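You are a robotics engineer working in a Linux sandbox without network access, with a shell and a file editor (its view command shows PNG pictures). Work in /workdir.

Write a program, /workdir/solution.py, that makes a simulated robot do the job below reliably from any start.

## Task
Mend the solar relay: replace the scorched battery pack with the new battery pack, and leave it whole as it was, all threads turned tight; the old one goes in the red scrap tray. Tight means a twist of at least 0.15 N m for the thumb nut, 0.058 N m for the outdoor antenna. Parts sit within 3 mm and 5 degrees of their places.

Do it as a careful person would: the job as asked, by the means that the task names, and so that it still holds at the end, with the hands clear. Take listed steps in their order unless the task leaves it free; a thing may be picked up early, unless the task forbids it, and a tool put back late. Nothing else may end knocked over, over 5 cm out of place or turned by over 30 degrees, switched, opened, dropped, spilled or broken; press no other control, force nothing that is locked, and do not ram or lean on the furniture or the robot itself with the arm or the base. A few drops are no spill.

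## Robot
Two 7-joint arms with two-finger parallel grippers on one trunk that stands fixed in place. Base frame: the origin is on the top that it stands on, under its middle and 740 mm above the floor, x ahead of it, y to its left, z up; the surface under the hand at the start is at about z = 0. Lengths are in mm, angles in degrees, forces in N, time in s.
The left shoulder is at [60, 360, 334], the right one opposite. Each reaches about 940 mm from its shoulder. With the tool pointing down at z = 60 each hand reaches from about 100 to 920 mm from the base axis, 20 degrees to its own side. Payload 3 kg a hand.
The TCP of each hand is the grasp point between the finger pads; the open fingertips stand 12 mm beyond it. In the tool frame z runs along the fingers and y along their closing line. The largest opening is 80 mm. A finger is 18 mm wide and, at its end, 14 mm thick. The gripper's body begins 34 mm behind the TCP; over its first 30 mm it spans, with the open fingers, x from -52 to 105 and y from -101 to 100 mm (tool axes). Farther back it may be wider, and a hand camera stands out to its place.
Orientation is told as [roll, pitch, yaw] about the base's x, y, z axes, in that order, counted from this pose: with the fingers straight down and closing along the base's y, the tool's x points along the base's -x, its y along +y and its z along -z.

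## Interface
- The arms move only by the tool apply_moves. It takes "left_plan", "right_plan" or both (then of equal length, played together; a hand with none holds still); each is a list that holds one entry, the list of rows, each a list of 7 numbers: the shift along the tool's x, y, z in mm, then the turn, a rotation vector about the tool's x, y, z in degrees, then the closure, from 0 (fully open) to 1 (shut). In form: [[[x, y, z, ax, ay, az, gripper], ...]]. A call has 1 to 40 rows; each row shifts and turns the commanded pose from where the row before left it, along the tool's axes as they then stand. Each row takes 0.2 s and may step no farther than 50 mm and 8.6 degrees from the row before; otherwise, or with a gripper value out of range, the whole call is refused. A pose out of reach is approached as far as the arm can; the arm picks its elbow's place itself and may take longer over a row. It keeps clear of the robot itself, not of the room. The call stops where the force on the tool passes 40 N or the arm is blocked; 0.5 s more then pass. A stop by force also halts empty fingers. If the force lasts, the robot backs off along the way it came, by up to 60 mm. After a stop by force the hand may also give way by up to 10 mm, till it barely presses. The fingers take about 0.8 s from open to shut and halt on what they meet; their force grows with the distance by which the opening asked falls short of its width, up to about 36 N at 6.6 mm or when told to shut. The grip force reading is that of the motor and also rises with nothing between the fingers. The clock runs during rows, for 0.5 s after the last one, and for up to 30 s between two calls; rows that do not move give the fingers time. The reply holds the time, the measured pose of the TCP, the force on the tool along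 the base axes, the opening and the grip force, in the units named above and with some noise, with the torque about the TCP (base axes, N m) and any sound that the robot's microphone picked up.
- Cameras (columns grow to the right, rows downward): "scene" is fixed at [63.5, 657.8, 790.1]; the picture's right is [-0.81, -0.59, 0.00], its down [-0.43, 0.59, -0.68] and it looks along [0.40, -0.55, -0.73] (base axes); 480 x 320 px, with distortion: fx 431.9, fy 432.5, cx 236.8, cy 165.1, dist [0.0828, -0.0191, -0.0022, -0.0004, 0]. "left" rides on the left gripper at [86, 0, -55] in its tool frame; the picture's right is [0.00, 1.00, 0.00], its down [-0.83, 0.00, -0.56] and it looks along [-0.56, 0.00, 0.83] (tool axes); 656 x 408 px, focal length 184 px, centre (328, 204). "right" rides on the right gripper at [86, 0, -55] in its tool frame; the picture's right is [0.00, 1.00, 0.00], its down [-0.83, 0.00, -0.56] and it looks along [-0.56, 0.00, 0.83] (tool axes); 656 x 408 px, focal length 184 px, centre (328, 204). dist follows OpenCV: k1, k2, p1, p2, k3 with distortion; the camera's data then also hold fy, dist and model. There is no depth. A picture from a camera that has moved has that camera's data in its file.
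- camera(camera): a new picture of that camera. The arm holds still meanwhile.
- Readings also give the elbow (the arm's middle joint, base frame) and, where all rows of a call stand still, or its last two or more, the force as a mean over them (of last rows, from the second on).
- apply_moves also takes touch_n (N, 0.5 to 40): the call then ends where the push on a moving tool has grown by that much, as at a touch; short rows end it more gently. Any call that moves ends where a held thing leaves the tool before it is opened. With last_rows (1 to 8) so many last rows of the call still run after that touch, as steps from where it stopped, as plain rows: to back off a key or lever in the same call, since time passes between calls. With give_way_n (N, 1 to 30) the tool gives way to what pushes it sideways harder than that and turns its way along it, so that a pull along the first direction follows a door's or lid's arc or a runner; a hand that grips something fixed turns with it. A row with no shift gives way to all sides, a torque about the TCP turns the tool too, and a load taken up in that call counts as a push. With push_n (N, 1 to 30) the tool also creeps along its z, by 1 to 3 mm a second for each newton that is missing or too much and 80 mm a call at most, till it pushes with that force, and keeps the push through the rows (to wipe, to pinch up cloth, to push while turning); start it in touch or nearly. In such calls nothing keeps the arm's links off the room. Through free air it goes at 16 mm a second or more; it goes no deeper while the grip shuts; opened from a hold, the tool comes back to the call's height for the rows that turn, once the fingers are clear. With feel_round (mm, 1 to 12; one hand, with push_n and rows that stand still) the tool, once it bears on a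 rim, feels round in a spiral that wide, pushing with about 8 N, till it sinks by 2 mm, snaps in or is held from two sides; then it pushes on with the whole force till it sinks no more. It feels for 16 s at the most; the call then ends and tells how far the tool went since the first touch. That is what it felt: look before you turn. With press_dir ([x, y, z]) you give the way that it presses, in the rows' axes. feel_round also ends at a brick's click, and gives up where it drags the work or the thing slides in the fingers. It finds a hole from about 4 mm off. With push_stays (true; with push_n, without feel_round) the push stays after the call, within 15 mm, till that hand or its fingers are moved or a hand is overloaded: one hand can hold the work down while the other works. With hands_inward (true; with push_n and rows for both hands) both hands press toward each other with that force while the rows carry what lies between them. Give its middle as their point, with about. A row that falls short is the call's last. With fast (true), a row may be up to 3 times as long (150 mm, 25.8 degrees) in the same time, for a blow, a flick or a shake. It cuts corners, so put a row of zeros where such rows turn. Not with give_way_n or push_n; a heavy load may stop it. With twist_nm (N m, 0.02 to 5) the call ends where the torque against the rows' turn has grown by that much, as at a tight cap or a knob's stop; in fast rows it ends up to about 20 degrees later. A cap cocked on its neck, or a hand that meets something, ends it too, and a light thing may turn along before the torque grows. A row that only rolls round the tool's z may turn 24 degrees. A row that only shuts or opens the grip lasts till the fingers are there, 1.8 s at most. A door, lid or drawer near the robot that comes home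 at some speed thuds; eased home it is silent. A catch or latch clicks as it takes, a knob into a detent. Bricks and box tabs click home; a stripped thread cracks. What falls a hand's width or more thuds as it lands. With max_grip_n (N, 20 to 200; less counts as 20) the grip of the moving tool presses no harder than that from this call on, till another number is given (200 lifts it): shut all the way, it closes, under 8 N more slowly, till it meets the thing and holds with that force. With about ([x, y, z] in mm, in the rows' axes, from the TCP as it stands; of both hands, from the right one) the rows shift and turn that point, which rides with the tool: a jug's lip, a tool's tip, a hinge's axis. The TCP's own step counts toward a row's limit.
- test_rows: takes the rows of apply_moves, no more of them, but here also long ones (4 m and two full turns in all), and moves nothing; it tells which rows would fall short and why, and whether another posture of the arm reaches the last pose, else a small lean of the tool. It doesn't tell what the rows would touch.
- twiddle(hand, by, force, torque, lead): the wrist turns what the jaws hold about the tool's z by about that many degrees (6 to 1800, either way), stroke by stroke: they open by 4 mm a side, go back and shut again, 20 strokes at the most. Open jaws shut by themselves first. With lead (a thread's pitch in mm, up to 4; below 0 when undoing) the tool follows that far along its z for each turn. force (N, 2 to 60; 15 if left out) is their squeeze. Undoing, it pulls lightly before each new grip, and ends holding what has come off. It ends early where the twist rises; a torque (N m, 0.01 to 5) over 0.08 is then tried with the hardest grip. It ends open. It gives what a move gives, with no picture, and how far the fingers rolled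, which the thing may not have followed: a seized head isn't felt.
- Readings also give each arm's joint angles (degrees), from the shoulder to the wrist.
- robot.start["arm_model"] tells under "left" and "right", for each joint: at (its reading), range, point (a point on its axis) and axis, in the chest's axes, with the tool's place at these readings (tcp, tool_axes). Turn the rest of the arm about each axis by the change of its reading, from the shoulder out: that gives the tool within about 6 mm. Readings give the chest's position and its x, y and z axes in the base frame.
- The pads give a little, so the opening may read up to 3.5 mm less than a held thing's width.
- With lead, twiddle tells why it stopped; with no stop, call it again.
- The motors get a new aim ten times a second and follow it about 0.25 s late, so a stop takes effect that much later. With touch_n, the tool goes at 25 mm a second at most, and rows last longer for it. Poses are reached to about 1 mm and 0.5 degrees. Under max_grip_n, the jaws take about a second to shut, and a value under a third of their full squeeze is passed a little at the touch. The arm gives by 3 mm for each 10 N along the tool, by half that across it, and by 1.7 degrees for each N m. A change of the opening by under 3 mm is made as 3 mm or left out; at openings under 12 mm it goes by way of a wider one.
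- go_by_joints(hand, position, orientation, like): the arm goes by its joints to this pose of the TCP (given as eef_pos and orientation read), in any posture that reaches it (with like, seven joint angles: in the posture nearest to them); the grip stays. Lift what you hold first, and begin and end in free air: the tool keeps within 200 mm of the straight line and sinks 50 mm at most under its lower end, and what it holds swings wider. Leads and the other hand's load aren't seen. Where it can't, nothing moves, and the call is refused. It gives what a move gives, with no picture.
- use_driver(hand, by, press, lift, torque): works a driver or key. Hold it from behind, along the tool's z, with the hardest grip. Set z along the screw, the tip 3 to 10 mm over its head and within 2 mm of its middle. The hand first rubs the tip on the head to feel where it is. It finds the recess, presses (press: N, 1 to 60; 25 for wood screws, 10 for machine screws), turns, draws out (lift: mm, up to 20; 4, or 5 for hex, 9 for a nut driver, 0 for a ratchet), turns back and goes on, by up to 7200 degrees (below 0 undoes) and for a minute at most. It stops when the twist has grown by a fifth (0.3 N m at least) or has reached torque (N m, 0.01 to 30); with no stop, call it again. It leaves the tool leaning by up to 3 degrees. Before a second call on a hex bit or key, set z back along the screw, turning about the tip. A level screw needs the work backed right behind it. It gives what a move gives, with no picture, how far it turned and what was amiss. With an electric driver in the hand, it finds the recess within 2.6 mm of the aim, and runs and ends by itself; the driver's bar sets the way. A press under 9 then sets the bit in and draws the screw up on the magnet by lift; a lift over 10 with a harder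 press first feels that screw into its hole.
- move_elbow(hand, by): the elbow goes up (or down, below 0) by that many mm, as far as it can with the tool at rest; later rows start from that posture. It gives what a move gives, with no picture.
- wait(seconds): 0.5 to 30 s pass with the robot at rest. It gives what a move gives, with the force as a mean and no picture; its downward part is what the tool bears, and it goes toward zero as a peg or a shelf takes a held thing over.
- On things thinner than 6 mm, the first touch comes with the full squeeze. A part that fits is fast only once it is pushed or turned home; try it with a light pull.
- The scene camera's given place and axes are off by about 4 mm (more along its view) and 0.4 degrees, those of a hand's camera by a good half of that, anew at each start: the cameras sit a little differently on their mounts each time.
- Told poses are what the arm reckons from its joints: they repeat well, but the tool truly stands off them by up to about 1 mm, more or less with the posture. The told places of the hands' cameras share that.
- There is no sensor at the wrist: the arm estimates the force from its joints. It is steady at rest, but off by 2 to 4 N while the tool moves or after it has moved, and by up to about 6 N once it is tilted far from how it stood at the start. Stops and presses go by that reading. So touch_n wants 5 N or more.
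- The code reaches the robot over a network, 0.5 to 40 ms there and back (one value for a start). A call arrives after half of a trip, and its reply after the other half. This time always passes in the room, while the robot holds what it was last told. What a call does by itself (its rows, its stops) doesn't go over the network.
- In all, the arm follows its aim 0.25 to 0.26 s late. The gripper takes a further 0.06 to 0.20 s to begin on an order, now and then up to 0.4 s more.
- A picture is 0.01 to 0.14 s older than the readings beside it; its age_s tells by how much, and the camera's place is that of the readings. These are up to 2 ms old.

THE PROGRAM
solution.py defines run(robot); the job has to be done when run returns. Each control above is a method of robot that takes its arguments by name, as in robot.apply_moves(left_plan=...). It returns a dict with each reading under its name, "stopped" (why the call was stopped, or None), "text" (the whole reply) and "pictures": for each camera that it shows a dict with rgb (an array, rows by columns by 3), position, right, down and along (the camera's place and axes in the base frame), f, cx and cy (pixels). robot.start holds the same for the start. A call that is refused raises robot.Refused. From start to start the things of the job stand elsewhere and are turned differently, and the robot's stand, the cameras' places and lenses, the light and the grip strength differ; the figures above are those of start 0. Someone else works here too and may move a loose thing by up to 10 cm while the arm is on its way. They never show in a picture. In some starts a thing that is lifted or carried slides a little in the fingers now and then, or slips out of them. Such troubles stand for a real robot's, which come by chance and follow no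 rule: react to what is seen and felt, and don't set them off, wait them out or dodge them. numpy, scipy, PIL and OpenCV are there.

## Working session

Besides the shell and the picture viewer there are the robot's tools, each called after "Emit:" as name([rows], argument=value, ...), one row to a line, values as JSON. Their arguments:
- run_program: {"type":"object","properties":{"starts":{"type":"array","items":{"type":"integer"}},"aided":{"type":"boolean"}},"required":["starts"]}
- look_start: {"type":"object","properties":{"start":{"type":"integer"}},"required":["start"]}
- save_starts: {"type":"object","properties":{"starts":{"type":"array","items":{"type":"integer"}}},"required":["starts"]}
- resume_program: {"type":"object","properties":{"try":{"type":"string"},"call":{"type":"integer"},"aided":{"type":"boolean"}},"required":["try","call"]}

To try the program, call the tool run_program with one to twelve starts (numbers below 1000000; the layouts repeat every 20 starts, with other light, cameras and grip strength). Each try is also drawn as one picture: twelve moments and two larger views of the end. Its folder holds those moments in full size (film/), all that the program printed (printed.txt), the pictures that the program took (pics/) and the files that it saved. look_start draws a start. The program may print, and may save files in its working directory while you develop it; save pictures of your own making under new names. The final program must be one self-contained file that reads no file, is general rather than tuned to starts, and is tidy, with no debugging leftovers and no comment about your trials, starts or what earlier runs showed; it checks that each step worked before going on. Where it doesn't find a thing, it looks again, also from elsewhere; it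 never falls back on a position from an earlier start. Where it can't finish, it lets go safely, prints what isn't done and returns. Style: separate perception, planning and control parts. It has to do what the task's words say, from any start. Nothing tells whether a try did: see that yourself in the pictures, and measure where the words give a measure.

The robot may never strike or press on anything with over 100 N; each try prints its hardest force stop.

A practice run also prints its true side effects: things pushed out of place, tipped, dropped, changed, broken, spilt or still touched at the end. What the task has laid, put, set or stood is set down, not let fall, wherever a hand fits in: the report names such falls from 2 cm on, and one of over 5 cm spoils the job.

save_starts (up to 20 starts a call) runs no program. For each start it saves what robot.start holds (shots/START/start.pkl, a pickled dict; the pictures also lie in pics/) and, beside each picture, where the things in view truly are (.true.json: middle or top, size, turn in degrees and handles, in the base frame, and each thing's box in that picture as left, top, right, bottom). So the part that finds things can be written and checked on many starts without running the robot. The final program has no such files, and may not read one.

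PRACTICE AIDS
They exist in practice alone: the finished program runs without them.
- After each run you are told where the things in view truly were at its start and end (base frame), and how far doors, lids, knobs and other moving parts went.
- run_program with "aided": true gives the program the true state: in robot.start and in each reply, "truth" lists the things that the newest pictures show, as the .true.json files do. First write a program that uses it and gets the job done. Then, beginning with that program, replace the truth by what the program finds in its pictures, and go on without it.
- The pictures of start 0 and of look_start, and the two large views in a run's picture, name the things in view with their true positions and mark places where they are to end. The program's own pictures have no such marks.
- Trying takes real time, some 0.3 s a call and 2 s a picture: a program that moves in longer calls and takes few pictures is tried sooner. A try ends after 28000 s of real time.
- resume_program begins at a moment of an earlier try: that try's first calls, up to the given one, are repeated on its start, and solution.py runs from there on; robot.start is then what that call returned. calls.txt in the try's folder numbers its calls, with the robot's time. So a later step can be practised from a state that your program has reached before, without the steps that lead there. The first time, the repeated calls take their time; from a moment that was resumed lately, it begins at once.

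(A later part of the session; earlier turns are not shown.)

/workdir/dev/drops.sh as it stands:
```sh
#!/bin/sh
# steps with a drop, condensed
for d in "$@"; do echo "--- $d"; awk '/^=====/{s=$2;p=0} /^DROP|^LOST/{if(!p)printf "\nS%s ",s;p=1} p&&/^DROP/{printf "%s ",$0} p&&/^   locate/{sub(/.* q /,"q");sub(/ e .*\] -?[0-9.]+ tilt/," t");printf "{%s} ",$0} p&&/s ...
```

```bash
cd /workdir; W=600 dev/drops.sh runs/045_start4*; grep -n "=====" runs/045_start410/log.txt | tail -3; grep -n "=====" runs/045_start415/log.txt | tail -3
```

```text
--- runs/045_start408
S3 DROP thumb nut from [404.3, 149.5, 112.5] LOST {q0.8 t 89.9 ERR [-0.5, -0.2, -1.1] - tilt 90} astray {q0.64 t 88.8 ERR [0.2, -0.5, -0.7] - tilt 90} astray pick(c251.0) put(table t0) table 
S17 DROP thumb nut from [316.3, 93.7, 94.5] LOST {q0.73 t 0.0 ERR [0.7, -0.2, 0.0] - tilt 0} table {q0.81 t 1.4 ERR [0.7, -0.1, -0.3] - tilt 0} table pick(c261.0) RETRY pick(c261.0) RETRY pick(c261.0) RETRY pick(c261.0) RETRY pick(c261.0) RETRY pick(c261.0) RETRY pick(c261.0) RETRY pick(c261.0) RETRY pick(c261.0) RETRY pick(c261.0) RETRY pick(c261.0) RETRY pick(c261.0) RETRY pick(c261.0) RETRY pick(c261.0) RETRY pick(c261.0) RETRY pick(c261.0) RETRY pick(c261.0) RETRY pick(c261.0) RETRY pick(c261.0) RETRY pick(c261.0) RETRY pick(c261.0) RETRY pick(c261.0) RETRY 
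!! S17 TROUBLE the thumb nut could not be moved
--- runs/045_start409
S13 DROP sleeve from [185.4, -156.9, 102.5] LOST {q0.51 t 1.1 ERR [0.5, 0.6, 0.0] - tilt 0} studs {q0.75 t 0.9 ERR [0.5, 0.6, -0.7] - tilt 0} studs pick(c0) put(relay t0) 
S15 DROP cover from [325.4, 23.6, 160.0] LOST {q0.83 t 3} astray {q0.79 t 3} astray pick(c0) put(table t0) table pick(c0) put(relay t0) 
S18 DROP antenna from [276.8, -81.5, 154.6] LOST {q0.89 t 0.1 ERR [0.1, 0.4, -0.8] - tilt 0} studs {q0.9 t 0.2 ERR [-0.2, 0.5, -0.9] - tilt 0} studs pick(c0) put(relay t0) 
--- runs/045_start410
S4 DROP cover from [390.3, -62.1, 159.0] LOST {q0.93 t 0} studs {q0.88 t 0} studs pick(c0) put(table t0) table 
S6 DROP sleeve from [371.1, -22.8, 70.0] LOST {q0.8 t 0.0 ERR [0.2, -0.1, 0.0] - tilt 0} astray {q0.69 t 0.0 ERR [0.2, -0.2, 0.0] - tilt 0} astray pick(c263.0) put(table t0) table 
S13 DROP sleeve from [345.9, -65.1, 102.5] LOST {q0.72 t 1.2 ERR [-0.4, -0.2, -0.2] - tilt 0} studs {q0.91 t 0.4 ERR [-0.6, -0.1, 0.1] - tilt 0} studs pick(c0) put(relay t0) 
S15 LOST {q0.9 t 0} table {q0.88 t 0} table pick(c0) put(relay t0) 
!! S16 TROUBLE the thumb nut does not get tight
--- runs/045_start411
S12 DROP sleeve from [359.7, 99.0, 103.5] LOST {q0.69 t 90.0 ERR [0.7, -0.5, 1.0] - tilt 90} astray {q0.71 t 90.0 ERR [0.5, -0.4, 1.0] - tilt 90} astray 
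!! S12 TROUBLE there is no way to grip the sleeve
--- runs/045_start412
S17 DROP thumb nut from [225.6, 91.4, 94.5] LOST {q0.77 t 0.0 ERR [0.6, -0.5, 0.0] - tilt 0} table {q0.88 t 1.4 ERR [0.5, -0.4, 0.1] - tilt 0} table pick(c251.0) RETRY pick(c251.0) put(table t0) table pick(c0) put(relay t0) RETRY put(relay t0) RETRY put(relay t0) RETRY put(relay t0) RETRY put(relay t0) RETRY put(relay t0) RETRY 
!! S17 TROUBLE there is no place for the thumb nut== put(table t0) RETRY put(table t0) RETRY put(table t0) table 
--- runs/045_start413
--- runs/045_start414
S2 DROP thumb nut from [317.4, 33.9, 101.0] LOST {q0.77 t 180.0 ERR [0.0, -0.1, -0.0] - tilt 180} astray {q0.73 t 178.8 ERR [-0.1, -0.0, -0.8] - tilt 180} astray pick(c313.0) put(table t102) astray pick(c263.0) put(table t6) table 
S4 DROP cover from [365.3, 67.4, 147.9] LOST {q0.91 t 0} studs {q0.9 t 0} studs pick(c0) put(table t0) table 
S13 DROP sleeve from [361.8, 23.0, 102.5] LOST {q0.8 t 0.9 ERR [-0.3, 0.4, -1.0] - tilt 0} studs {q0.83 t 1.0 ERR [-0.2, 0.7, -0.5] - tilt 0} studs pick(c0) put(relay t0) 
S17 DROP thumb nut from [337.1, 10.9, 103.5] LOST {q0.89 t 0.3 ERR [0.2, 0.7, -0.5] - tilt 0} astray {q0.92 t 0.9 ERR [0.2, 0.7, -0.8] - tilt 0} astray pick(c0) put(table t0) table pick(c0) put(relay t0) 
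--- runs/045_start415
S10 DROP new pack from [220.0, 11.7, 55.0] LOST {q0.76 t 16} astray {q0.73 t 16} astray pick(c0) {q0.78 t 0} table {q0.8 t 0} table RETRY pick(c0) put(relay t0) 
S15 LOST {q0.92 t 0} table {q0.92 t 0} table pick(c0) put(relay t0) 
S16 DROP thumb nut from [309.8, 72.8, 102.5] LOST {q0.88 t 0.8 ERR [-0.6, 0.5, -0.3] - tilt 0} studs {q0.94 t 0.6 ERR [-0.7, 0.4, -0.3] - tilt 0} studs pick(c0) LOST {q0.82 t 0.5 ERR [-0.6, 0.8, -0.4] - tilt 0} studs {q0.92 t 0.3 ERR [-0.3, 0.7, -0.3] - tilt 0} studs pick(c0) put(relay t0) 
!! S16 TROUBLE the thumb nut does not get tight
754:===== 14 board relay call 426 t 639
785:===== 15 cover relay call 441 t 660
871:===== 16 thumb nut relay call 487 t 719
682:===== 14 board relay call 388 t 586
713:===== 15 cover relay call 403 t 603
795:===== 16 thumb nut relay call 447 t 654
```

```bash
cd /workdir && sed -n '840,990p' runs/045_start410/log.txt | grep -v "   gap" | cut -c1-210
```

```text
  plan pick table True [192.4, -154.5, 71.0, -147.8, -0.0, 0.0] 0 13.9
#472 mo l 699.5 212.5 -124.3 128.1 | 0.1 0.0 122.5 F -0.3 -0.1 -0.6 T -0.09 w 32.0 J 42 -149 by=200 left hand out of reach, approached as far as the arm can: row 1
#473 test 
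#474 ap l 703.0 192.2 -154.9 116.4 | -0.1 -0.1 -147.7 F -0.8 0.3 0.6 T 0.06 w 32.0 J 27 -60
#475 pic 102
   follow cover q 0.92 e 0.97 n 100 moved [-0.2, -0.0, 0.0] 0.0 tilt 0.0 ERR [0.1, -0.5, 0.5] 0.2 tilt 0
#476 ap l 704.0 192.4 -154.8 116.5 | -0.1 -0.1 -147.7 F -0.9 0.3 0.6 T 0.06 w 32.0 J 27 -60
#477 ap l 706.4 191.9 -155.0 70.7 | -0.1 -0.1 -147.7 F -0.5 0.2 0.9 T 0.07 w 32.0 J 22 -58 touch=7
#478 pic 103
   follow cover q 0.84 e 0.87 n 100 moved [-0.0, -0.3, -0.0] -0.1 tilt 0.0 ERR [0.1, -0.8, 0.5] 0.1 tilt 0
#479 ap l 707.6 191.9 -154.9 70.8 | -0.1 -0.1 -147.7 F -0.52 0.31 1.12 T 0.11 w 13.8 J 22 -58
  plan put relay [388.8, -61.6, 81.0, -84.2, -0.0, 0.0] 0.0
#480 test 
#481 ap l 710.4 388.9 -61.3 159.1 | 0.1 -0.1 -84.3 F -0.4 -0.9 -1.7 T -0.07 w 13.8 J 13 -29
#482 pic 104
   held cover q 0.91 e 0.94 n 100 moved [-0.0, 0.3, 0.1] -0.1 tilt 0.1 ERR [0.1, -0.1, -0.3] -0.4 tilt 0
   in hand [0.4, 0.1, 70.9] [90.1, -0.1, -0.2]
   follow relay q 0.95 e 0.97 n 100 moved [-0.4, -0.2, -0.0] -0.0 tilt 0.0 ERR [0.4, -0.8, -0.0] -0.2 tilt 0
#483 ap l 711.4 388.7 -62.5 153.5 | 0.1 -0.1 -84.3 F -0.1 0.8 -1.2 T -0.05 w 13.8 J 12 -29
#484 ap l 716.6 388.7 -62.1 80.9 | 0.1 -0.1 -84.3 F -0.5 -0.3 -1.1 T -0.02 w 13.8 J 11 -26 touch=6 stopped in row 24 (left hand): TOUCH
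   touch True -0.04 [0.5, -0.1, -0.0]
#485 ap l 717.6 388.7 -62.1 80.9 | 0.1 -0.1 -84.3 F -0.5 -0.25 0.12 T -0.02 w 21.8 J 11 -26
#486 ap l 718.9 388.1 -61.9 110.1 | 0.1 -0.1 -84.3 F -0.1 0.5 0.3 T -0.17 w 21.8 J 12 -27
#487 pic 105
   follow cover q 0.88 e 0.91 n 100 moved [0.0, -0.4, -0.0] -0.1 tilt 0.0 ERR [0.4, -0.3, 0.5] -0.4 tilt 0
   seated cover q 0.93 e 0.94 n 100 moved [0.0, 0.0, 0.0] 0.0 tilt 0.1 ERR [0.5, -0.2, 0.5] -0.3 tilt 0
===== 16 thumb nut relay call 487 t 719
  plan pick table True [252.0, 35.3, 14.5, -90.0, -0.0, 0.0] 0 24.4
#488 test 
#489 ap l 721.7 251.9 34.7 59.3 | -0.1 -0.1 -89.7 F 0.7 0.7 0.0 T -0.1 w 31.9 J 14 -21
#490 pic 106
   follow thumb nut q 0.92 e 1.0 n 100 moved [-0.3, -0.1, 0.0] 6.7 tilt 0.0 ERR [-0.3, 0.2, 0.0] - tilt 0
#491 ap l 722.7 252.0 34.8 59.1 | -0.2 -0.1 -89.7 F 0.7 0.7 0.1 T -0.1 w 31.9 J 14 -21
#492 ap l 725.0 251.4 35.1 14.9 | -0.2 -0.1 -89.7 F 0.0 -0.3 0.0 T 0.05 w 31.9 J 4 -15 touch=7
#493 pic 107
   follow thumb nut q 0.73 e 0.81 n 100 moved [0.1, -0.9, 0.0] -3.4 tilt 0.0 ERR [-0.2, -0.7, 0.0] - tilt 0
#494 ap l 726.2 251.3 35.2 14.8 | -0.2 -0.1 -90.2 F -0.19 -0.26 0.32 T 0.0 w 24.4 J 4 -15
  plan put relay [432.2, -57.9, 81.5, -39.4, -0.0, 0.0] 0.0
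#495 test 
#496 ap l 729.0 431.8 -57.6 102.0 | 0.2 0.0 -39.1 F -0.6 -0.7 -0.1 T -0.04 w 24.4 J 7 13
#497 pic 108
   held thumb nut q 0.95 e 1.0 n 100 moved [0.2, -0.1, 0.1] 0.0 tilt 0.2 ERR [0.1, 0.3, -0.4] - tilt 0
   in hand [-0.2, 0.1, 14.4] [-0.1, 0.1, -0.1]
   follow cover q 0.88 e 0.93 n 100 moved [0.1, 0.6, 0.0] 0.1 tilt 0.0 ERR [0.5, 0.3, 0.5] -0.3 tilt 0
#498 ap l 730.1 432.1 -57.2 96.6 | 0.2 0.0 -39.1 F 0.2 -1.2 -0.6 T -0.03 w 24.4 J 7 13
#499 ap l 732.0 432.1 -57.0 87.4 | 0.1 0.1 -39.1 F 1.8 1.1 -1.5 T 0.06 w 24.4 J 7 13 touch=5 stopped in row 7 (left hand): TOUCH
   touch True -0.05 [0.1, 0.2, 6.0]
#500 ap l 734.5 432.2 -57.0 87.1 | 0.0 0.1 -119.3 F -0.2 0.2 0.3 T -0.02 w 24.4 J 22 -58
#501 ap l 735.4 432.2 -56.9 87.1 | 0.0 0.1 -119.2 F -0.31 0.4 0.07 T 0.0 w 32.4 J 22 -58
#502 ap l 736.1 432.2 -56.9 87.1 | 0.0 0.1 -119.2 F -0.34 0.44 0.03 T 0.0 w 32.4 J 22 -58
#503 pic 109
   follow cover q 0.71 e 0.83 n 100 moved [-0.4, -0.5, -0.0] -0.1 tilt 0.0 ERR [-0.9, -0.2, 0.5] -0.4 tilt 0
#504 ap l 737.1 431.9 -58.1 87.1 | 0.0 0.1 -119.2 F -0.8 0.6 0.4 T 0.0 w 32.4 J 22 -58
#505 ap l 738.3 431.9 -58.0 88.1 | 0.0 0.1 -119.2 F -1.57 1.12 1.82 T -0.03 w 24.4 J 22 -58
#506 ap l 740.0 431.9 -56.8 87.6 | 0.1 0.1 124.8 F 0.7 2.2 1.0 T -0.1 w 24.4 J 44 -160 twist=0.24
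#507 ap l 740.9 431.5 -57.8 87.6 | 0.1 0.1 124.8 F -0.1 -0.9 0.1 T -0.14 w 32.5 J 44 -160
#508 ap l 744.1 432.1 -58.0 87.0 | 0.0 0.2 49.1 F -0.5 -0.2 0.7 T -0.09 w 32.5 J -8 92
#509 ap l 745.0 432.1 -58.1 87.0 | -0.1 0.2 48.5 F -1.2 0.2 0.7 T -0.09 w 23.9 J -8 92
#510 ap l 748.1 431.5 -57.8 86.4 | 0.0 0.1 124.4 F 0.0 0.4 0.0 T -0.1 w 23.9 J 42 -161 twist=0.24
#511 ap l 749.2 431.5 -57.8 86.3 | 0.0 0.1 124.5 F 0.4 0.1 0.0 T -0.08 w 31.9 J 42 -161
#512 ap l 752.4 432.3 -57.7 86.6 | 0.0 0.2 49.1 F -0.9 -0.1 0.5 T -0.15 w 31.9 J -8 92
#513 ap l 753.3 432.0 -57.7 86.6 | 0.0 0.2 48.5 F -1.3 0.2 1.0 T -0.1 w 24.4 J -8 92
#514 ap l 756.4 431.6 -57.5 86.0 | 0.1 0.2 124.5 F -0.2 0.0 0.2 T -0.08 w 24.4 J 43 -160 twist=0.24
#515 ap l 757.8 431.6 -57.5 86.0 | 0.1 0.2 124.6 F 0.0 -0.9 0.2 T -0.06 w 31.5 J 43 -160
#516 ap l 761.0 432.3 -57.4 85.4 | 0.2 0.1 49.0 F -0.7 0.4 -0.2 T 0.04 w 31.5 J -8 92
#517 ap l 761.9 432.2 -57.5 85.4 | 0.1 0.1 48.4 F -1.0 0.3 0.2 T 0.11 w 23.9 J -8 92
#518 ap l 765.0 431.3 -57.7 84.9 | 0.0 0.1 124.4 F -0.6 0.5 -1.0 T -0.11 w 23.9 J 43 -160 twist=0.24
#519 ap l 766.4 431.3 -57.8 84.9 | 0.0 0.1 124.5 F -0.4 -0.8 -1.0 T -0.09 w 31.9 J 43 -160
#520 ap l 769.5 432.1 -58.1 84.8 | 0.1 0.1 48.9 F -0.7 0.1 0.7 T -0.13 w 31.9 J -8 92
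#521 ap l 770.4 432.1 -58.0 84.8 | 0.1 0.1 48.8 F -0.7 0.3 0.7 T -0.11 w 24.4 J -8 92
#522 ap l 773.9 431.1 -57.3 84.0 | 0.2 0.0 124.4 F -3.9 2.0 0.5 T -0.05 w 24.4 J 43 -160 twist=0.24
#523 ap l 775.4 432.3 -57.7 84.1 | 0.2 0.0 124.4 F -1.3 0.7 0.2 T -0.07 w 32.5 J 43 -160
#524 ap l 778.5 432.0 -58.2 84.1 | 0.1 0.2 49.3 F 0.0 -0.5 -0.7 T -0.03 w 32.5 J -9 92
#525 ap l 779.4 431.9 -57.8 84.1 | 0.1 0.2 48.8 F -0.1 -0.1 -0.7 T 0.0 w 23.9 J -8 92
#526 ap l 782.5 431.4 -57.4 83.3 | -0.1 0.0 124.2 F -2.3 0.9 0.1 T -0.1 w 23.9 J 43 -160 twist=0.24
#527 ap l 784.0 431.4 -57.5 83.3 | -0.2 0.0 124.8 F -0.6 -0.5 0.0 T -0.09 w 31.9 J 43 -160
#528 ap l 787.2 431.9 -58.2 83.5 | 0.2 -0.1 48.8 F 0.0 -1.9 0.0 T -0.14 w 31.9 J -9 92
#529 ap l 788.3 431.5 -57.2 83.4 | 0.1 0.0 48.8 F -0.7 -1.0 -0.2 T -0.13 w 24.4 J -9 92
#530 ap l 793.0 431.3 -57.9 82.4 | 0.1 -0.1 124.6 F 1.3 -1.3 -0.2 T -0.12 w 24.4 J 43 -160 twist=0.24
#531 ap l 794.0 431.3 -58.0 82.3 | 0.1 -0.1 124.6 F 0.4 -0.8 -0.2 T -0.08 w 32.4 J 43 -160
#532 ap l 797.1 431.7 -57.4 82.4 | 0.0 0.1 49.2 F -0.7 -1.0 0.0 T -0.05 w 32.4 J -9 92
#533 ap l 798.0 431.7 -57.5 82.3 | 0.1 0.1 48.7 F -0.5 -1.8 -0.5 T -0.03 w 24.1 J -9 91
#534 ap l 798.9 431.9 -57.8 82.1 | 0.2 0.0 4.5 F 0.0 -0.2 1.1 T -0.04 w 23.9 J -1 52 twist=0.24
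#535 ap l 799.9 431.9 -57.8 82.1 | 0.2 0.0 4.6 F 0.63 -1.51 -0.15 T -0.01 w 31.9 J -1 53
#536 pic 110
   follow cover q 0.73 e 0.84 n 100 moved [18.3, 2.0, 0.0] -0.7 tilt 0.0 ERR [18.4, 1.8, 0.5] -0.1 tilt 0
#537 ap l 802.1 448.1 -57.1 83.1 | 0.1 0.2 4.3 F -5.4 -0.1 2.2 T -0.2 w 32.0 J -1 51
#538 ap l 803.6 449.8 -58.3 83.6 | 0.2 0.1 -92.3 F -0.3 -3.9 2.9 T -0.01 w 32.2 J 18 -34
#539 tw l 858.7 450.8 -55.1 83.1 | -0.2 0.8 -137.4 F -1.12 -0.04 -0.74 T 0.08 w 12.1 J 29 -71 by=700 force=15 torqu=0.18 lead=1.0 fingers rolled: 595.0 strokes: 6 stopped: it turns too hard, or the strokes slip
#540 ap l 859.6 451.7 -55.4 83.2 | -0.1 0.8 -137.4 F 1.03 -0.69 -1.14 T -0.01 w 31.9 J 29 -71
#541 pic 111
   follow cover q 0.03 e 0.07 n 100 moved [-3.9, -4.5, 0.0] -2.7 tilt 0.0 ERR [28.5, -21.6, 0.5] -13.8 tilt 0
#542 ap l 860.6 450.6 -56.5 82.1 | 0.0 0.0 -137.1 F 2.2 -1.0 0.2 T -0.03 w 31.7 J 30 -72
#543 ap l 861.6 449.5 -57.0 81.9 | -0.3 -0.2 -91.6 F -0.2 0.9 -0.6 T -0.05 w 32.1 J 22 -32
#544 tw l 908.0 444.8 -44.6 83.7 | -0.3 -0.2 109.8 F -1.48 0.03 0.7 T -0.08 w 32.2 J 63 -164 by=700 force=15 torqu=0.18 lead=1.0 fingers rolled: 253.0 strokes: 7 stopped: it turns too hard, or the strokes slip,
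#545 ap l 908.7 444.8 -44.6 83.7 | -0.3 -0.2 109.8 F -1.41 0.04 0.7 T -0.08 w 32.2 J 63 -164
#546 pic 112
   follow cover q 0.02 e 0.06 n 100 moved [-2.6, 0.4, 0.0] -0.7 tilt 0.0 ERR [35.8, -21.7, 0.5] -15.8 tilt 0
#547 ap l 910.5 450.5 -55.8 81.8 | 0.1 0.1 109.8 F -1.0 -0.6 0.7 T -0.07 w 32.2 J 62 -165
#548 ap l 912.5 450.8 -54.9 81.7 | -0.2 0.1 -91.3 F 0.4 2.4 0.7 T -0.15 w 32.2 J 41 -19
#549 tw l 915.7 450.1 -55.6 81.7 | -0.2 0.1 -91.6 F 0.17 -0.81 0.58 T -0.04 w 0.9 J 41 -19 by=700 force=15 torqu=0.18 lead=1.0 fingers rolled: 0.0 strokes: 0 stopped: the jaws are shut, and hold nothing
#550 ap l 916.9 450.2 -55.5 81.7 | -0.1 0.1 -91.6 F 0.34 -0.7 0.94 T -0.05 w 31.9 J 41 -19
#551 pic 113
   follow cover q 0.02 e 0.04 n 100 moved [0.0, 0.4, 0.0] -5.4 tilt 0.0 ERR [51.5, -5.8, 0.5] -10.5 tilt 0
#552 ap l 917.9 450.1 -55.5 81.8 | 0.3 -0.1 -91.7 F 0.1 -0.8 1.1 T -0.07 w 31.9 J 41 -19
#553 ap l 918.6 450.1 -55.5 81.7 | 0.3 -0.1 -92.2 F 0.0 -0.7 1.4 T -0.05 w 31.9 J 41 -19
#554 tw l 921.6 450.1 -55.4 81.5 | 0.3 -0.1 -92.1 F 0.02 -0.66 1.4 T -0.05 w 0.0 J 41 -19 by=700 force=15 torqu=0.18 lead=1.0 fingers rolled: 0.0 strokes: 0 stopped: the jaws are shut, and hold nothing
#555 ap l 922.7 450.1 -55.4 81.5 | 0.3 -0.1 -92.1 F 0.03 -0.65 1.4 T -0.04 w 32.0 J 41 -19
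#556 pic 114
   follow cover q 0.02 e 0.05 n 100 moved [-0.4, 0.1, 0.0] -5.7 tilt 0.0 ERR [51.0, -6.0, 0.5] -10.8 tilt 0
#557 ap l 923.7 450.7 -56.2 81.4 | -0.3 0.2 -92.2 F -0.6 3.3 2.0 T -0.07 w 32.1 J 41 -20
#558 ap l 924.5 450.6 -56.1 81.3 | -0.3 0.3 -91.8 F 0.5 3.7 1.8 T -0.08 w 31.9 J 41 -19
#559 tw l 927.4 450.4 -56.3 81.7 | -0.1 0.2 -91.7 F 0.29 -0.68 0.59 T -0.05 w 0.0 J 41 -19 by=700 force=15 torqu=0.18 lead=1.0 fingers rolled: 0.0 strokes: 0 stopped: the jaws are shut, and hold nothing
#560 ap l 928.5 450.4 -56.4 81.6 | -0.1 0.2 -91.7 F 0.35 -0.63 0.63 T -0.06 w 32.0 J 41 -19
#561 pic 115
   follow cover q 0.03 e 0.06 n 100 moved [6.6, -0.5, 0.0] -6.7 tilt 0.0 ERR [58.0, -6.6, 0.5] -11.7 tilt 0
#562 ap l 929.5 450.4 -56.3 81.6 | -0.1 0.2 -91.7 F 0.4 -0.6 0.6 T -0.06 w 32.0 J 41 -19
#563 ap l 930.3 450.4 -56.3 81.6 | -0.1 0.2 -91.7 F 0.4 -0.6 0.6 T -0.06 w 32.0 J 41 -19
#564 tw l 933.5 450.6 -56.1 81.6 | 0.1 -0.3 -91.7 F -0.46 0.09 0.12 T -0.14 w 0.0 J 41 -19 by=700 force=15 torqu=0.18 lead=1.0 fingers rolled: 0.0 strokes: 0 stopped: the jaws are shut, and hold nothing
#565 ap l 934.6 450.6 -56.0 81.5 | 0.1 -0.3 -91.7 F -0.45 0.08 0.11 T -0.14 w 32.0 J 41 -19
#566 pic 116
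   follow cover q 0.02 e 0.05 n 100 moved [1.4, -0.8, 0.0] -6.1 tilt 0.0 ERR [52.8, -7.0, 0.5] -11.2 tilt 0
#567 ap l 935.7 450.3 -56.3 81.4 | -0.1 0.1 -91.7 F 0.2 -0.6 0.1 T -0.09 w 32.0 J 41 -19
#568 ap l 936.4 450.4 -56.2 81.4 | -0.1 0.1 -91.7 F 0.2 -0.7 0.1 T -0.09 w 32.0 J 41 -19
#569 tw l 939.4 450.4 -56.2 81.3 | -0.1 0.1 -91.7 F 0.22 -0.66 0.11 T -0.09 w 0.0 J 41 -19 by=700 force=15 torqu=0.18 lead=1.0 fingers rolled: 0.0 strokes: 0 stopped: the jaws are shut, and hold nothing
#570 ap l 940.5 450.4 -56.2 81.2 | -0.1 0.1 -91.7 F 0.21 -0.67 0.12 T -0.09 w 32.0 J 41 -19
#571 pic 117
   follow cover q 0.02 e 0.05 n 100 moved [1.7, -0.9, 0.0] -6.3 tilt 0.0 ERR [53.2, -7.0, 0.5] -11.4 tilt 0
#572 ap l 941.5 450.4 -56.2 81.2 | -0.1 0.1 -91.7 F 0.2 -0.7 0.1 T -0.09 w 32.0 J 41 -19
TROUBLE the thumb nut does not get tight
#573 mo l 942.6 450.2 -56.5 81.4 | -0.1 0.1 -91.7 F 0.5 0.1 -0.2 T -0.11 w 32.0 J 28 -28 by=200 left hand out of reach, approached as far as the arm can: row 1
#574 test 
#575 ap l 950.2 281.2 670.9 379.4 | -0.2 -0.2 49.8 F -0.4 -0.4 1.2 T -0.18 w 32.0 J -8 -1
```

```bash
cd /workdir && sed -n '795,1200p' runs/045_start415/log.txt | grep -v "   gap" | grep -v "^#[0-9]* ap" | cut -c1-200 | head -70; cat src/20_vision.py
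```

```text
===== 16 thumb nut relay call 447 t 654
  plan pick table True [300.6, 197.3, 14.5, 240.0, -0.0, 0.0] 0 24.4
#448 test 
#450 pic 98
   follow thumb nut q 0.76 e 0.86 n 100 moved [-0.4, 0.0, 0.0] 28.4 tilt 0.0 ERR [-0.8, 0.3, 0.0] - tilt 0
#453 pic 99
   follow thumb nut q 0.74 e 0.84 n 100 moved [0.3, 0.4, 0.0] 1.1 tilt 0.0 ERR [-0.5, 0.7, 0.0] - tilt 0
  plan put relay [309.8, 72.8, 81.5, 159.5, -0.0, 0.0] 0.0
#455 test 
DROP thumb nut from [309.8, 72.8, 102.5]
LOST thumb nut
#459 test 
#461 pic 100
#462 test 
#464 pic 101
#465 test 
#467 pic 102
   follow cover q 0.88 e 0.93 n 150 moved [-0.1, -0.1, 0.0] 0.1 tilt 0.0 ERR [-0.1, 0.3, 0.5] 0.5 tilt 0
   follow antenna q 0.76 e 0.99 n 100 moved [-0.1, 0.2, -0.0] 36.6 tilt 0.0 ERR [-0.2, 1.0, -0.0] - tilt 0
   follow thumb nut q 0.85 e 0.93 n 150 moved [-0.2, 0.4, 0.0] -7.0 tilt 0.0 ERR [-0.7, 1.1, 0.0] - tilt 0
  cands 0.88@[309, 72, 81]t1 0.88@[309, 72, 81]t1 0.87@[309, 73, 81]t1 0.80@[309, 72, 81]t3
   locate thumb nut q 0.88 e 0.96 n 150 moved [-0.3, -0.8, -14.9] 0.5 tilt 0.8 ERR [-0.6, 0.5, -0.3] - tilt 0
  settled studs [309.5, 72.4, 72.7] 0.84
#468 test 
#470 pic 103
#471 test 
#473 pic 104
#474 test 
#476 pic 105
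  cands 0.94@[309, 72, 81]t1 0.94@[309, 72, 81]t1 0.94@[309, 72, 81]t1 0.93@[309, 72, 81]t1
   locate thumb nut q 0.94 e 1.0 n 150 moved [-0.1, -0.0, 0.0] 1.9 tilt 0.6 ERR [-0.7, 0.4, -0.3] - tilt 0
  settled studs [309.4, 72.4, 72.7] 0.56
  plan pick studs True [309.3, 72.4, 87.2, 105.1, 0.6, 0.1] 0 24.4
#477 test 
#479 pic 106
   follow thumb nut q 0.94 e 0.97 n 100 moved [0.2, -0.1, -0.0] 2.9 tilt 0.6 ERR [-0.5, 0.3, -0.3] - tilt 0
#482 pic 107
   follow thumb nut q 0.98 e 1.0 n 100 moved [0.0, -0.4, 0.0] -1.4 tilt 0.6 ERR [-0.4, -0.1, -0.3] - tilt 0
#485 pic 108
   follow cover q 0.87 e 0.9 n 100 moved [0.9, -0.4, -0.0] 0.8 tilt 0.0 ERR [-0.3, -0.0, 0.5] 0.4 tilt 0
#488 pic 109
   flat cover q 0.01 e 0.03 n 100 moved [-1.3, 2.3, 0.8] 0.1 tilt 0.3 ERR [-36.4, -28.9, 1.3] -65.6 tilt 0
#496 pic 110
   flat cover q 0.01 e 0.02 n 100 moved [2.4, -0.0, 0.6] 0.9 tilt 1.2 ERR [-27.6, -67.4, 1.1] -110.7 tilt 0
#508 pic 111
   flat cover q 0.02 e 0.05 n 100 moved [-1.4, -1.2, 3.9] -0.4 tilt 0.9 ERR [32.4, -9.8, 4.4] 47.0 tilt 0
#516 pic 112
   flat cover q 0.01 e 0.04 n 100 moved [-1.2, 1.7, 1.2] 2.3 tilt 2.6 ERR [-33.8, -21.3, 1.6] -49.3 tilt 0
#524 pic 113
   flat cover q 0.01 e 0.06 n 100 moved [-1.6, 6.2, -1.6] -2.1 tilt 2.1 ERR [-24.9, -66.8, -1.1] -126.8 tilt 0
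#532 pic 114
   flat cover q 0.01 e 0.02 n 100 moved [1.1, -1.6, 0.1] 1.6 tilt 0.2 ERR [57.9, -58.6, 0.6] 130.0 tilt 0
#543 pic 115
   flat cover q 0.02 e 0.1 n 100 moved [-2.1, 2.9, -4.8] -11.4 tilt 1.8 ERR [46.5, -42.9, -4.3] 90.0 tilt 0
LOST thumb nut
#548 test 
#550 pic 116
#551 test 
#553 pic 117
#554 test 
#556 pic 118
  weak relay 0.01
   follow cover q 0.85 e 0.94 n 150 moved [-66.3, 53.3, 0.0] -0.1 tilt 0.0 ERR [-0.6, 0.2, 0.5] -0.1 tilt 0
   follow antenna q 0.74 e 1.0 n 100 moved [-0.0, 0.2, -0.0] 47.5 tilt 0.0 ERR [-0.2, 1.2, -0.0] - tilt 0
  weak thumb nut 0.0
   follow thumb nut q 0.73 e 0.96 n 112 moved [-15.9, 45.4, -0.0] 1.8 tilt 0.0 ERR [-0.6, 0.6, 0.0] - tilt 0
  cands 0.82@[294, 90, 81]t0 0.82@[294, 90, 81]t0 0.80@[294, 90, 81]t1 0.73@[294, 90, 81]t6
   locate thumb nut q 0.82 e 0.9 n 150 moved [-15.2, 18.0, -0.1] 2.8 tilt 0.5 ERR [-0.6, 0.8, -0.4] - tilt 0
  settled studs [294.4, 89.9, 72.6] 0.49
#557 test 
# =============================================================================
# Perception
# =============================================================================

WOOD_RGB = np.array([0.61, 0.50, 0.35], np.float32)


def band(value, low, high, soft):
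    """1 between low and high, fading to 0 over `soft` on either side."""
    return np.clip(np.minimum(value - low, high - value) / soft + 1, 0, 1)


def balance(rgb):
    """Remove colour cast and exposure, with the table's wood as the reference."""
    image = rgb.astype(np.float32) / 255
    hue, sat, val = cv2.split(cv2.cvtColor(image, cv2.COLOR_RGB2HSV))
    wood = (hue > 24) & (hue < 48) & (sat > 0.33) & (sat < 0.68) & (val > 0.25)
    if wood.mean() < 0.02:
        return image
    return image * (WOOD_RGB / np.median(image[wood], axis=0))


def classify(image):
    """How well each pixel fits each colour class, from 0 to 1."""
    hue, sat, val = cv2.split(cv2.cvtColor(image, cv2.COLOR_RGB2HSV))
    warm = wrap(hue)
    chroma = sat * val
    fit = np.zeros((HAND + 1, *hue.shape), np.float32)
    fit[WOOD] = band(warm, 29, 42, 5) * band(sat, 0.33, 0.55, 0.1) * band(val, 0.33, 9, 0.12)
    fit[GREY] = fit[WHITE] = band(sat, -1, 0.17, 0.12) * band(val, 0.3, 9, 0.12)
    fit[DARK] = band(val, -1, 0.22, 0.12) * band(chroma, -1, 0.06, 0.05)
    shade = val / cv2.dilate(val, np.ones((9, 9))).clip(0.1)
    fit[HOLE] = np.maximum(band(val, -1, 0.22, 0.1), band(shade, -1, 0.5, 0.2))
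    fit[BLUE] = band(hue, 210, 240, 14) * band(sat, 0.42, 9, 0.22) * band(chroma, 0.1, 9, 0.075)
    fit[NAVY] = band(hue, 205, 260, 25) * band(chroma, 0.05, 0.22, 0.04) * band(val, -1, 0.45, 0.15)
    fit[RED] = band(warm, -15, 6, 7) * band(sat, 0.42, 9, 0.17)
    fit[ORANGE] = band(warm, 14, 25, 5) * band(sat, 0.62, 9, 0.1)
    fit[BROWN] = band(warm, 14, 32, 5) * band(chroma, 0.04, 0.16, 0.04) * band(val, -1, 0.5, 0.1)
    fit[SOOT] = band(chroma, -1, 0.05, 0.04) * band(val, -1, 0.5, 0.1)
    fit[YELLOW] = band(warm, 36, 55, 8) * band(sat, 0.5, 9, 0.25)
    return fit


class View:
    """One picture of a hand camera, with the hand that blocks part of it."""

    def __init__(self, picture, mount, tcp, opening):
        self.image = balance(picture["rgb"])
        self.fit = classify(self.image)
        axes = Rotation.from_matrix(np.column_stack([picture["right"], picture["down"], picture["along"]]))
        self.hand = Thing("hand", hand_model(opening), Pose(axes.as_matrix() @ CAMERA_IN_TOOL.R.T, tcp))
        self.told = self.hand.pose @ CAMERA_IN_TOOL
        self.focal = picture["f"]
        self.middle = np.array([picture["cx"], picture["cy"]]) - 0.5
        self.size = np.array(self.image.shape[1::-1])
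        self.mount = mount

    @property
    def camera(self):
        return self.told @ self.mount.error

    def project(self, points):
        local = self.camera.inverse() @ points
        depth = np.maximum(local[..., 2:], 1.0)
        return local[..., :2] / depth * self.focal + self.middle

    def rays(self, pixels):
        return unit(np.c_[(pixels - self.middle) / self.focal, np.ones(len(pixels))] @ self.camera.R.T)

    def contains(self, pixels, margin=0):
        return ((pixels >= margin) & (pixels <= self.size - 1 - margin)).all(-1)

    def fit_at(self, colours, pixels):
        index = np.clip(np.rint(pixels), 0, self.size - 1).astype(int)
        return self.fit[colours, index[..., 1], index[..., 0]]

    def cast(self, pixels, things):
        """What should show at these pixels: distance, colour class and index of the thing."""
        origin, rays = self.camera.t, self.rays(pixels)
        distance, colour, owner = np.full(len(rays), np.inf), np.full(len(rays), WOOD), np.full(len(rays), -1)
        for index, thing in enumerate([*things, self.hand]):
            start, local = thing.pose.inverse() @ origin, rays @ thing.pose.R
            for solid in thing.model.solids:
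                to_centre = solid.centre - start
                near = np.flatnonzero(to_centre @ to_centre - (local @ to_centre) ** 2 < solid.radius ** 2)
                if not len(near):
                    continue
                reach, face = solid.hit(start, local[near])
                first = reach < distance[near]
                seen = near[first]
                distance[seen], owner[seen] = reach[first], index
                colour[seen] = solid.colour_at(start + local[seen] * reach[first, None], face[first] == 1)
        return distance, colour, owner


class Mount:
    """How a camera truly sits, relative to the place that is told for it."""

    def __init__(self):
        self.error, self.known = Pose(), False

    def vector(self):
        return np.r_[self.error.t, Rotation.from_matrix(self.error.R).as_rotvec(degrees=True)]


def outline(view, things, others):
    """Points where `things` should show a change of colour, with their direction in the picture."""
    parts = []
    for thing in things:
        model = thing.model
        towards = thing.pose.inverse() @ view.camera.t - model.points
        rim = (towards * model.left).sum(1) * (towards * model.right).sum(1) < 0
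        parts.append(np.c_[thing.pose @ model.points[rim], model.tangents[rim] @ thing.pose.R.T])
    points, tangents = np.hsplit(np.vstack(parts), 2)
    pixels = view.project(points)
    along = unit(view.project(points + 0.1 * tangents) - pixels)
    normals = np.c_[along[:, 1], -along[:, 0]]
    keep = view.contains(pixels, 4)
    points, pixels, normals = points[keep], pixels[keep], normals[keep]
    sides = np.vstack([pixels - 0.6 * normals, pixels + 0.6 * normals])
    distance, colour, _ = [a.reshape(2, -1) for a in view.cast(sides, [*things, *others])]
    own = np.linalg.norm(points - view.camera.t, axis=1)
    keep = (distance.min(0) > own * 0.975 - 1) & (colour[0] != colour[1]) & (colour.max(0) != HAND)
    return points[keep], pixels[keep], normals[keep], colour[:, keep]


def trace(view, pixels, normals, colours, reach):
    """Find each expected change of colour along its normal: offset in pixels and confidence."""
    steps = np.arange(-reach - 2.5, reach + 2.75, 0.5)
    line = (pixels[:, None] + steps[:, None] * normals[:, None]).astype(np.float32)
    aside = 0.8 * np.c_[-normals[:, 1], normals[:, 0]].astype(np.float32)[:, None]
    profile = sum(cv2.remap(view.image, line + k * aside, None, cv2.INTER_LINEAR, borderMode=cv2.BORDER_REPLICATE)
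                  for k in (-1, 0, 1)) / 3
    change = profile[:, 6:-4] - profile[:, 4:-6]
    grey = change.mean(2, keepdims=True)
    strength = np.sqrt((grey ** 2).sum(2) + 3 * ((change - grey) ** 2).sum(2))
    lead = view.fit_at(colours[0][:, None], line) - view.fit_at(colours[1][:, None], line)
    right_way = np.clip(lead[:, 2:-8] - lead[:, 8:-2], 0, 1)
    for alike in ((BROWN, WOOD), (WHITE, GREY)):
        right_way[np.isin(colours, alike).all(0)] = 1
    offsets = steps[5:-5]
    peak = np.zeros(strength.shape, bool)
    peak[:, 1:-1] = (strength[:, 1:-1] >= strength[:, :-2]) & (strength[:, 1:-1] > strength[:, 2:])
    merit = peak * right_way * np.minimum(strength / 0.08, 1) * strength ** 0.25
    best = np.clip((merit * np.exp(-0.5 * (offsets / reach) ** 2)).argmax(1), 1, len(offsets) - 2)
    row = np.arange(len(best))
    before, here, after = (strength[row, best + k] for k in (-1, 0, 1))
    shift = np.clip(0.5 * (before - after) / np.minimum(before - 2 * here + after, -1e-6), -0.5, 0.5)
    confidence = (peak * right_way * np.minimum(strength / 0.08, 1))[row, best]
    return offsets[best] + 0.5 * shift, confidence


def sensitivity(view, points, normals, pivot):
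    """Pixels along the normals per mm and degree of the thing (base axes) and of the mount."""
    camera = view.camera
    local = camera.inverse() @ points
    slope = np.c_[normals, -(normals * local[:, :2]).sum(1) / local[:, 2]] * (view.focal / local[:, 2:])
    world = slope @ camera.R.T
    return np.c_[world, np.radians(np.cross(points - pivot, world)), -slope, -np.radians(np.cross(local, slope))]


class Fit:
    """The outcome of fitting: the move that lays the things on the pictures, and how well.

    edges, area: the shares of the outline and of the colours that match. evidence: below 1 if little is in view.
    """

    def __init__(self, things, move, edges, area, evidence):
        self.move, self.edges, self.area = move, edges, area
        self.count = round(100 * evidence)  # DEV
        self.things = [thing.at(move @ thing.pose) for thing in things]
        self.pose = self.things[0].pose
        self.quality = edges * area * min(1.0, evidence)


RESTING = (30, 30, 0.02, 0.02, 0.02, 30)
SEATED = (1.5, 1.5, 1, 1.5, 1.5, 5)
LOOSE = (30, 30, 3, 2, 2, 30)
FREE = (30, 30, 10, 8, 8, 30)
IN_HAND = (4, 0.6, 4, 1, 4, 1.5)
ROUND_IN_HAND = (0.25, 0.25, 3, 0.2, 0.3, 0.02)
MOUNT_SPREAD = np.array([2.5, 2.5, 3.5, 0.2, 0.2, 0.2])


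def fit_pose(things, views, others=(), spread=RESTING, axes=None, reaches=(7, 4, 2.5, 2), calibrate=False):
    """Move `things` as one body till their outlines lie on the pictures' edges.

    spread: how far the body may be from its pose along and about `axes` (base axes if None).
    calibrate: fit the camera's mount too, which takes views from several sides.
    """
    axes = np.eye(3) if axes is None else axes
    frame = np.kron(np.eye(2), axes)
    firm = np.r_[1 / np.square(spread), 1 / MOUNT_SPREAD ** 2 if calibrate else np.full(6, 1e12)]
    pivot, state, move = things[0].centre, np.zeros(12), Pose()
    mount = views[0].mount
    if calibrate:
        state[6:] = mount.vector()
    edges = evidence = 0
    for reach in reaches:
        rows, offsets, trust = [], [], []
        for view in views:
            points, pixels, normals, colours = outline(view, [t.at(move @ t.pose) for t in things], others)
            if len(points):
                offset, confidence = trace(view, pixels, normals, colours, reach)
                rows.append(sensitivity(view, points, normals, move @ pivot))
                offsets.append(offset)
                trust.append(confidence)
        if not rows:
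            return Fit(things, move, 0, 0, 0)
        evidence = sum(min(1, len(offset) / 12) for offset in offsets) / min(2, len(views))
        rows, offsets, trust = np.vstack(rows), np.concatenate(offsets), np.concatenate(trust)
        rows[:, :6] = rows[:, :6] @ frame
        noise = 0.3 * math.sqrt(max(1.0, len(offsets) / (30 * len(views))))
        step = np.zeros(12)
        for scale in np.geomspace(reach, max(0.5, reach / 5), 6):
            weight = trust / (1 + ((offsets - rows @ step) / scale) ** 2) ** 2 / noise ** 2
            step = np.linalg.solve(rows.T * weight @ rows + np.diag(firm), rows.T @ (weight * offsets) - firm * state)
        state += step
        R = turn(axes @ state[3:6])
        move = Pose(R, pivot + axes @ state[:3] - R @ pivot)
        if calibrate:
            mount.error = Pose(turn(state[9:]), state[6:9])
        edges = np.mean((np.abs(offsets - rows @ step) < 0.9) & (trust > 0.25))
    return Fit(things, move, edges, agreement([t.at(move @ t.pose) for t in things], views, others), evidence)


def fit_mount(things, views, others):
    return fit_pose(things, views, others, reaches=(9, 7, 5, 4, 3, 2, 2), calibrate=True)


def agreement(things, views, others=()):
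    """How well the pictures show the colours that `things` should have, from 0 to 1."""
    total, count = np.zeros(HAND + 1), np.zeros(HAND + 1)
    corners = np.vstack([t.pose @ t.model.corners for t in things])
    for view in views:
        frame = np.clip(view.project(corners), 0, view.size - 1)
        low, high = frame.min(0), frame.max(0)
        step = max(1.0, math.sqrt(np.prod(high - low) / 2500))
        pixels = np.mgrid[low[0]:high[0]:step, low[1]:high[1]:step].reshape(2, -1).T
        _, colour, owner = view.cast(pixels, [*things, *others])
        mine = (owner >= 0) & (owner < len(things)) & (colour < ANY)
        np.add.at(total, colour[mine], view.fit_at(colour[mine], pixels[mine]))
        np.add.at(count, colour[mine], 1)
    weight = np.sqrt(count)
    return float((total / np.maximum(count, 1)) @ weight / weight.sum()) if count.any() else 0.0


CAMERA_IN_TOOL = Pose(turn([0, -34.23, 0]) @ turn([0, 0, 90]), (85.7, 0, -54.2))


def hand_model(opening):
    """What the gripper hides from its own camera, a little oversize, in the tool frame."""
    solids = [box(HAND, 58, 220, -90, -32, traced=False)]
    for side in (1, -1):
        def cut(z, inner, outer):
            return rect(21, outer - inner, z, 0, side * (opening / 2 + (inner + outer) / 2))
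        solids += [Solid(HAND, cut(-10, -1.5, 20), cut(13.5, -1.5, 16), traced=False),
                   Solid(HAND, cut(-26, 14, 38), cut(-8, 2, 20), traced=False),
                   Solid(HAND, cut(-36, 8, 42), cut(-22, 8, 36), traced=False)]
    return Model(solids)
```

```bash
cd /workdir && awk '/^#477 /,/^#509 /' runs/045_start415/log.txt | grep -v "   gap" | cut -c1-200; echo; awk '/^===== 18/,0' runs/045_start409/log.txt | grep -v "   gap" | awk '/plan pick studs/{p=1} p' | head -16 | cut -c1-200
```

```text
#477 test 
#478 ap r 702.8 309.6 72.6 132.0 | -0.4 -0.2 -37.1 F -1.6 0.2 -0.9 T -0.09 w 33.0 J -2 97
#479 pic 106
   follow thumb nut q 0.94 e 0.97 n 100 moved [0.2, -0.1, -0.0] 2.9 tilt 0.6 ERR [-0.5, 0.3, -0.3] - tilt 0
#480 ap r 703.8 309.7 72.6 132.1 | -0.4 -0.2 -37.1 F -1.6 0.2 -0.9 T -0.09 w 33.0 J -2 97
#481 ap r 706.3 309.3 72.3 87.6 | -0.4 -0.2 -37.1 F -1.5 0.0 -1.6 T -0.08 w 33.0 J -4 95 touch=7
#482 pic 107
   follow thumb nut q 0.98 e 1.0 n 100 moved [0.0, -0.4, 0.0] -1.4 tilt 0.6 ERR [-0.4, -0.1, -0.3] - tilt 0
#483 ap r 707.3 309.4 72.3 87.5 | -0.6 0.0 -37.1 F -1.8 -0.26 -1.22 T -0.1 w 24.5 J -4 95
#484 ap r 708.9 309.3 72.0 87.4 | -0.4 0.1 -12.5 F -0.9 0.2 -1.6 T -0.31 w 24.2 J 1 73
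#485 pic 108
   follow cover q 0.87 e 0.9 n 100 moved [0.9, -0.4, -0.0] 0.8 tilt 0.0 ERR [-0.3, -0.0, 0.5] 0.4 tilt 0
#486 ap r 711.4 309.6 72.7 89.3 | 0.6 0.5 118.2 F -1.3 0.5 -1.5 T 0.06 w 24.3 J 25 -45
#487 ap r 713.5 308.8 72.6 93.7 | -0.4 0.0 118.1 F -1.3 0.7 -2.1 T -0.03 w 24.3 J 25 -45
#488 pic 109
   flat cover q 0.01 e 0.03 n 100 moved [-1.3, 2.3, 0.8] 0.1 tilt 0.3 ERR [-36.4, -28.9, 1.3] -65.6 tilt 0
#489 ap r 715.1 309.0 71.9 88.2 | -0.4 0.0 118.1 F -0.5 0.0 -1.2 T 0.04 w 24.3 J 24 -44
#490 ap r 716.8 309.4 72.2 87.3 | 0.1 0.5 -113.2 F -0.9 0.4 -5.0 T -0.1 w 24.5 J 46 -159
#491 ap r 718.0 309.7 72.8 88.7 | -0.3 0.2 -112.9 F -1.1 0.8 -1.8 T -0.09 w 32.5 J 47 -160
#492 ap r 721.1 309.5 72.4 88.2 | 0.2 0.5 -37.2 F -1.4 -0.2 -0.8 T -0.1 w 32.5 J -3 95
#493 ap r 722.3 309.7 72.9 88.5 | -0.4 0.2 -36.9 F -0.1 0.9 -0.6 T -0.05 w 24.0 J -3 95
#494 ap r 725.1 309.4 72.8 88.7 | 0.2 -0.2 -165.5 F -1.6 2.1 -1.0 T -0.29 w 24.0 J 37 -114
#495 ap r 726.4 308.9 72.6 94.5 | -0.4 0.1 -166.1 F -1.2 0.4 -1.4 T -0.2 w 24.0 J 38 -114
#496 pic 110
   flat cover q 0.01 e 0.02 n 100 moved [2.4, -0.0, 0.6] 0.9 tilt 1.2 ERR [-27.6, -67.4, 1.1] -110.7 tilt 0
#497 ap r 727.8 309.0 72.2 88.7 | -0.4 0.1 -166.2 F -1.7 -1.5 -2.9 T -0.04 w 24.0 J 37 -113
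#498 ap r 728.9 310.0 71.9 89.4 | 0.0 0.7 -113.3 F -0.3 -1.2 -2.4 T -0.11 w 24.2 J 45 -160
#499 ap r 730.1 309.0 72.6 88.7 | -0.3 0.3 -112.7 F -0.5 0.1 -1.4 T -0.03 w 32.2 J 45 -161
#500 ap r 733.3 309.9 72.6 88.6 | 0.0 0.7 -37.4 F -2.2 -0.3 -1.9 T -0.2 w 32.2 J -3 94
#501 ap r 734.5 309.8 72.9 88.8 | -0.1 0.0 -36.9 F -1.4 1.4 -1.1 T -0.13 w 24.2 J -3 95
#502 ap r 737.6 309.5 72.6 89.1 | 0.2 -0.2 -113.1 F -1.9 -0.5 -1.1 T -0.4 w 23.8 J 45 -160
#503 ap r 738.8 309.5 72.5 89.1 | -0.2 0.1 -113.1 F -1.5 0.3 -0.5 T -0.01 w 31.8 J 45 -161
#504 ap r 741.9 309.6 72.3 89.9 | 0.1 0.7 -37.2 F -0.9 0.1 -0.4 T 0.01 w 31.8 J -4 94
#505 ap r 743.1 309.2 71.8 89.4 | -0.3 0.2 -37.1 F -3.0 -1.0 -0.6 T 0.08 w 24.3 J -4 95
#506 ap r 743.9 309.7 72.1 89.2 | -0.2 0.1 -14.5 F -1.7 0.6 -1.7 T -0.29 w 24.3 J 0 74
#507 ap r 745.2 309.3 72.4 95.7 | -0.2 0.1 -13.9 F -1.3 0.5 -0.2 T 0.06 w 24.3 J 0 74
#508 pic 111
   flat cover q 0.02 e 0.05 n 100 moved [-1.4, -1.2, 3.9] -0.4 tilt 0.9 ERR [32.4, -9.8, 4.4] 47.0 tilt 0
#509 ap r 746.7 309.4 72.3 89.3 | -0.2 0.1 -13.9 F -1.3 -0.3 -0.1 T 0.03 w 24.3 J 0 74

  plan pick studs True [275.8, -81.6, 140.1, -109.3, -0.1, 0.1] 0 9.6
#661 test 
#662 ap l 1020.0 275.4 -81.5 195.1 | 0.0 0.2 109.1 F -2.6 0.8 -0.2 T 0.22 w 22.6 J 41 -185
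#663 pic 132
   follow antenna q 0.89 e 1.0 n 100 moved [0.7, 0.5, 0.0] 0.8 tilt 0.2 ERR [0.6, 0.9, -0.9] - tilt 0
#664 ap l 1021.0 276.6 -80.9 185.1 | 0.0 0.2 109.2 F -1.3 0.5 1.5 T 0.2 w 22.6 J 41 -183
#665 ap l 1023.3 276.6 -81.2 140.4 | 0.0 0.2 109.2 F -2.8 -2.2 1.6 T 0.21 w 22.6 J 38 -177 touch=7
#666 pic 133
   follow antenna q 0.92 e 1.0 n 100 moved [-0.1, -0.4, 0.0] 3.1 tilt 0.2 ERR [0.5, 0.5, -0.9] - tilt 0
#667 ap l 1024.5 276.2 -81.3 140.5 | 0.1 0.2 109.2 F -3.79 -2.65 1.46 T 0.15 w 9.6 J 38 -177
#668 ap l 1026.1 275.9 -81.3 140.5 | 0.0 0.2 133.5 F -0.9 -2.6 0.8 T 0.07 w 9.2 J 35 -154
#669 pic 134
   follow cover q 0.84 e 0.92 n 100 moved [0.4, 0.1, 0.0] -0.1 tilt 0.0 ERR [0.1, 0.1, 0.5] -0.5 tilt 0
#670 ap l 1027.9 277.2 -81.1 140.6 | 0.0 -0.1 -96.0 F -0.4 -0.3 0.5 T 0.07 w 9.6 J 20 -28
#671 ap l 1029.2 276.3 -80.9 146.8 | 0.0 -0.1 -95.9 F -1.5 -0.7 0.9 T 0.13 w 9.6 J 20 -28
#672 pic 135
```

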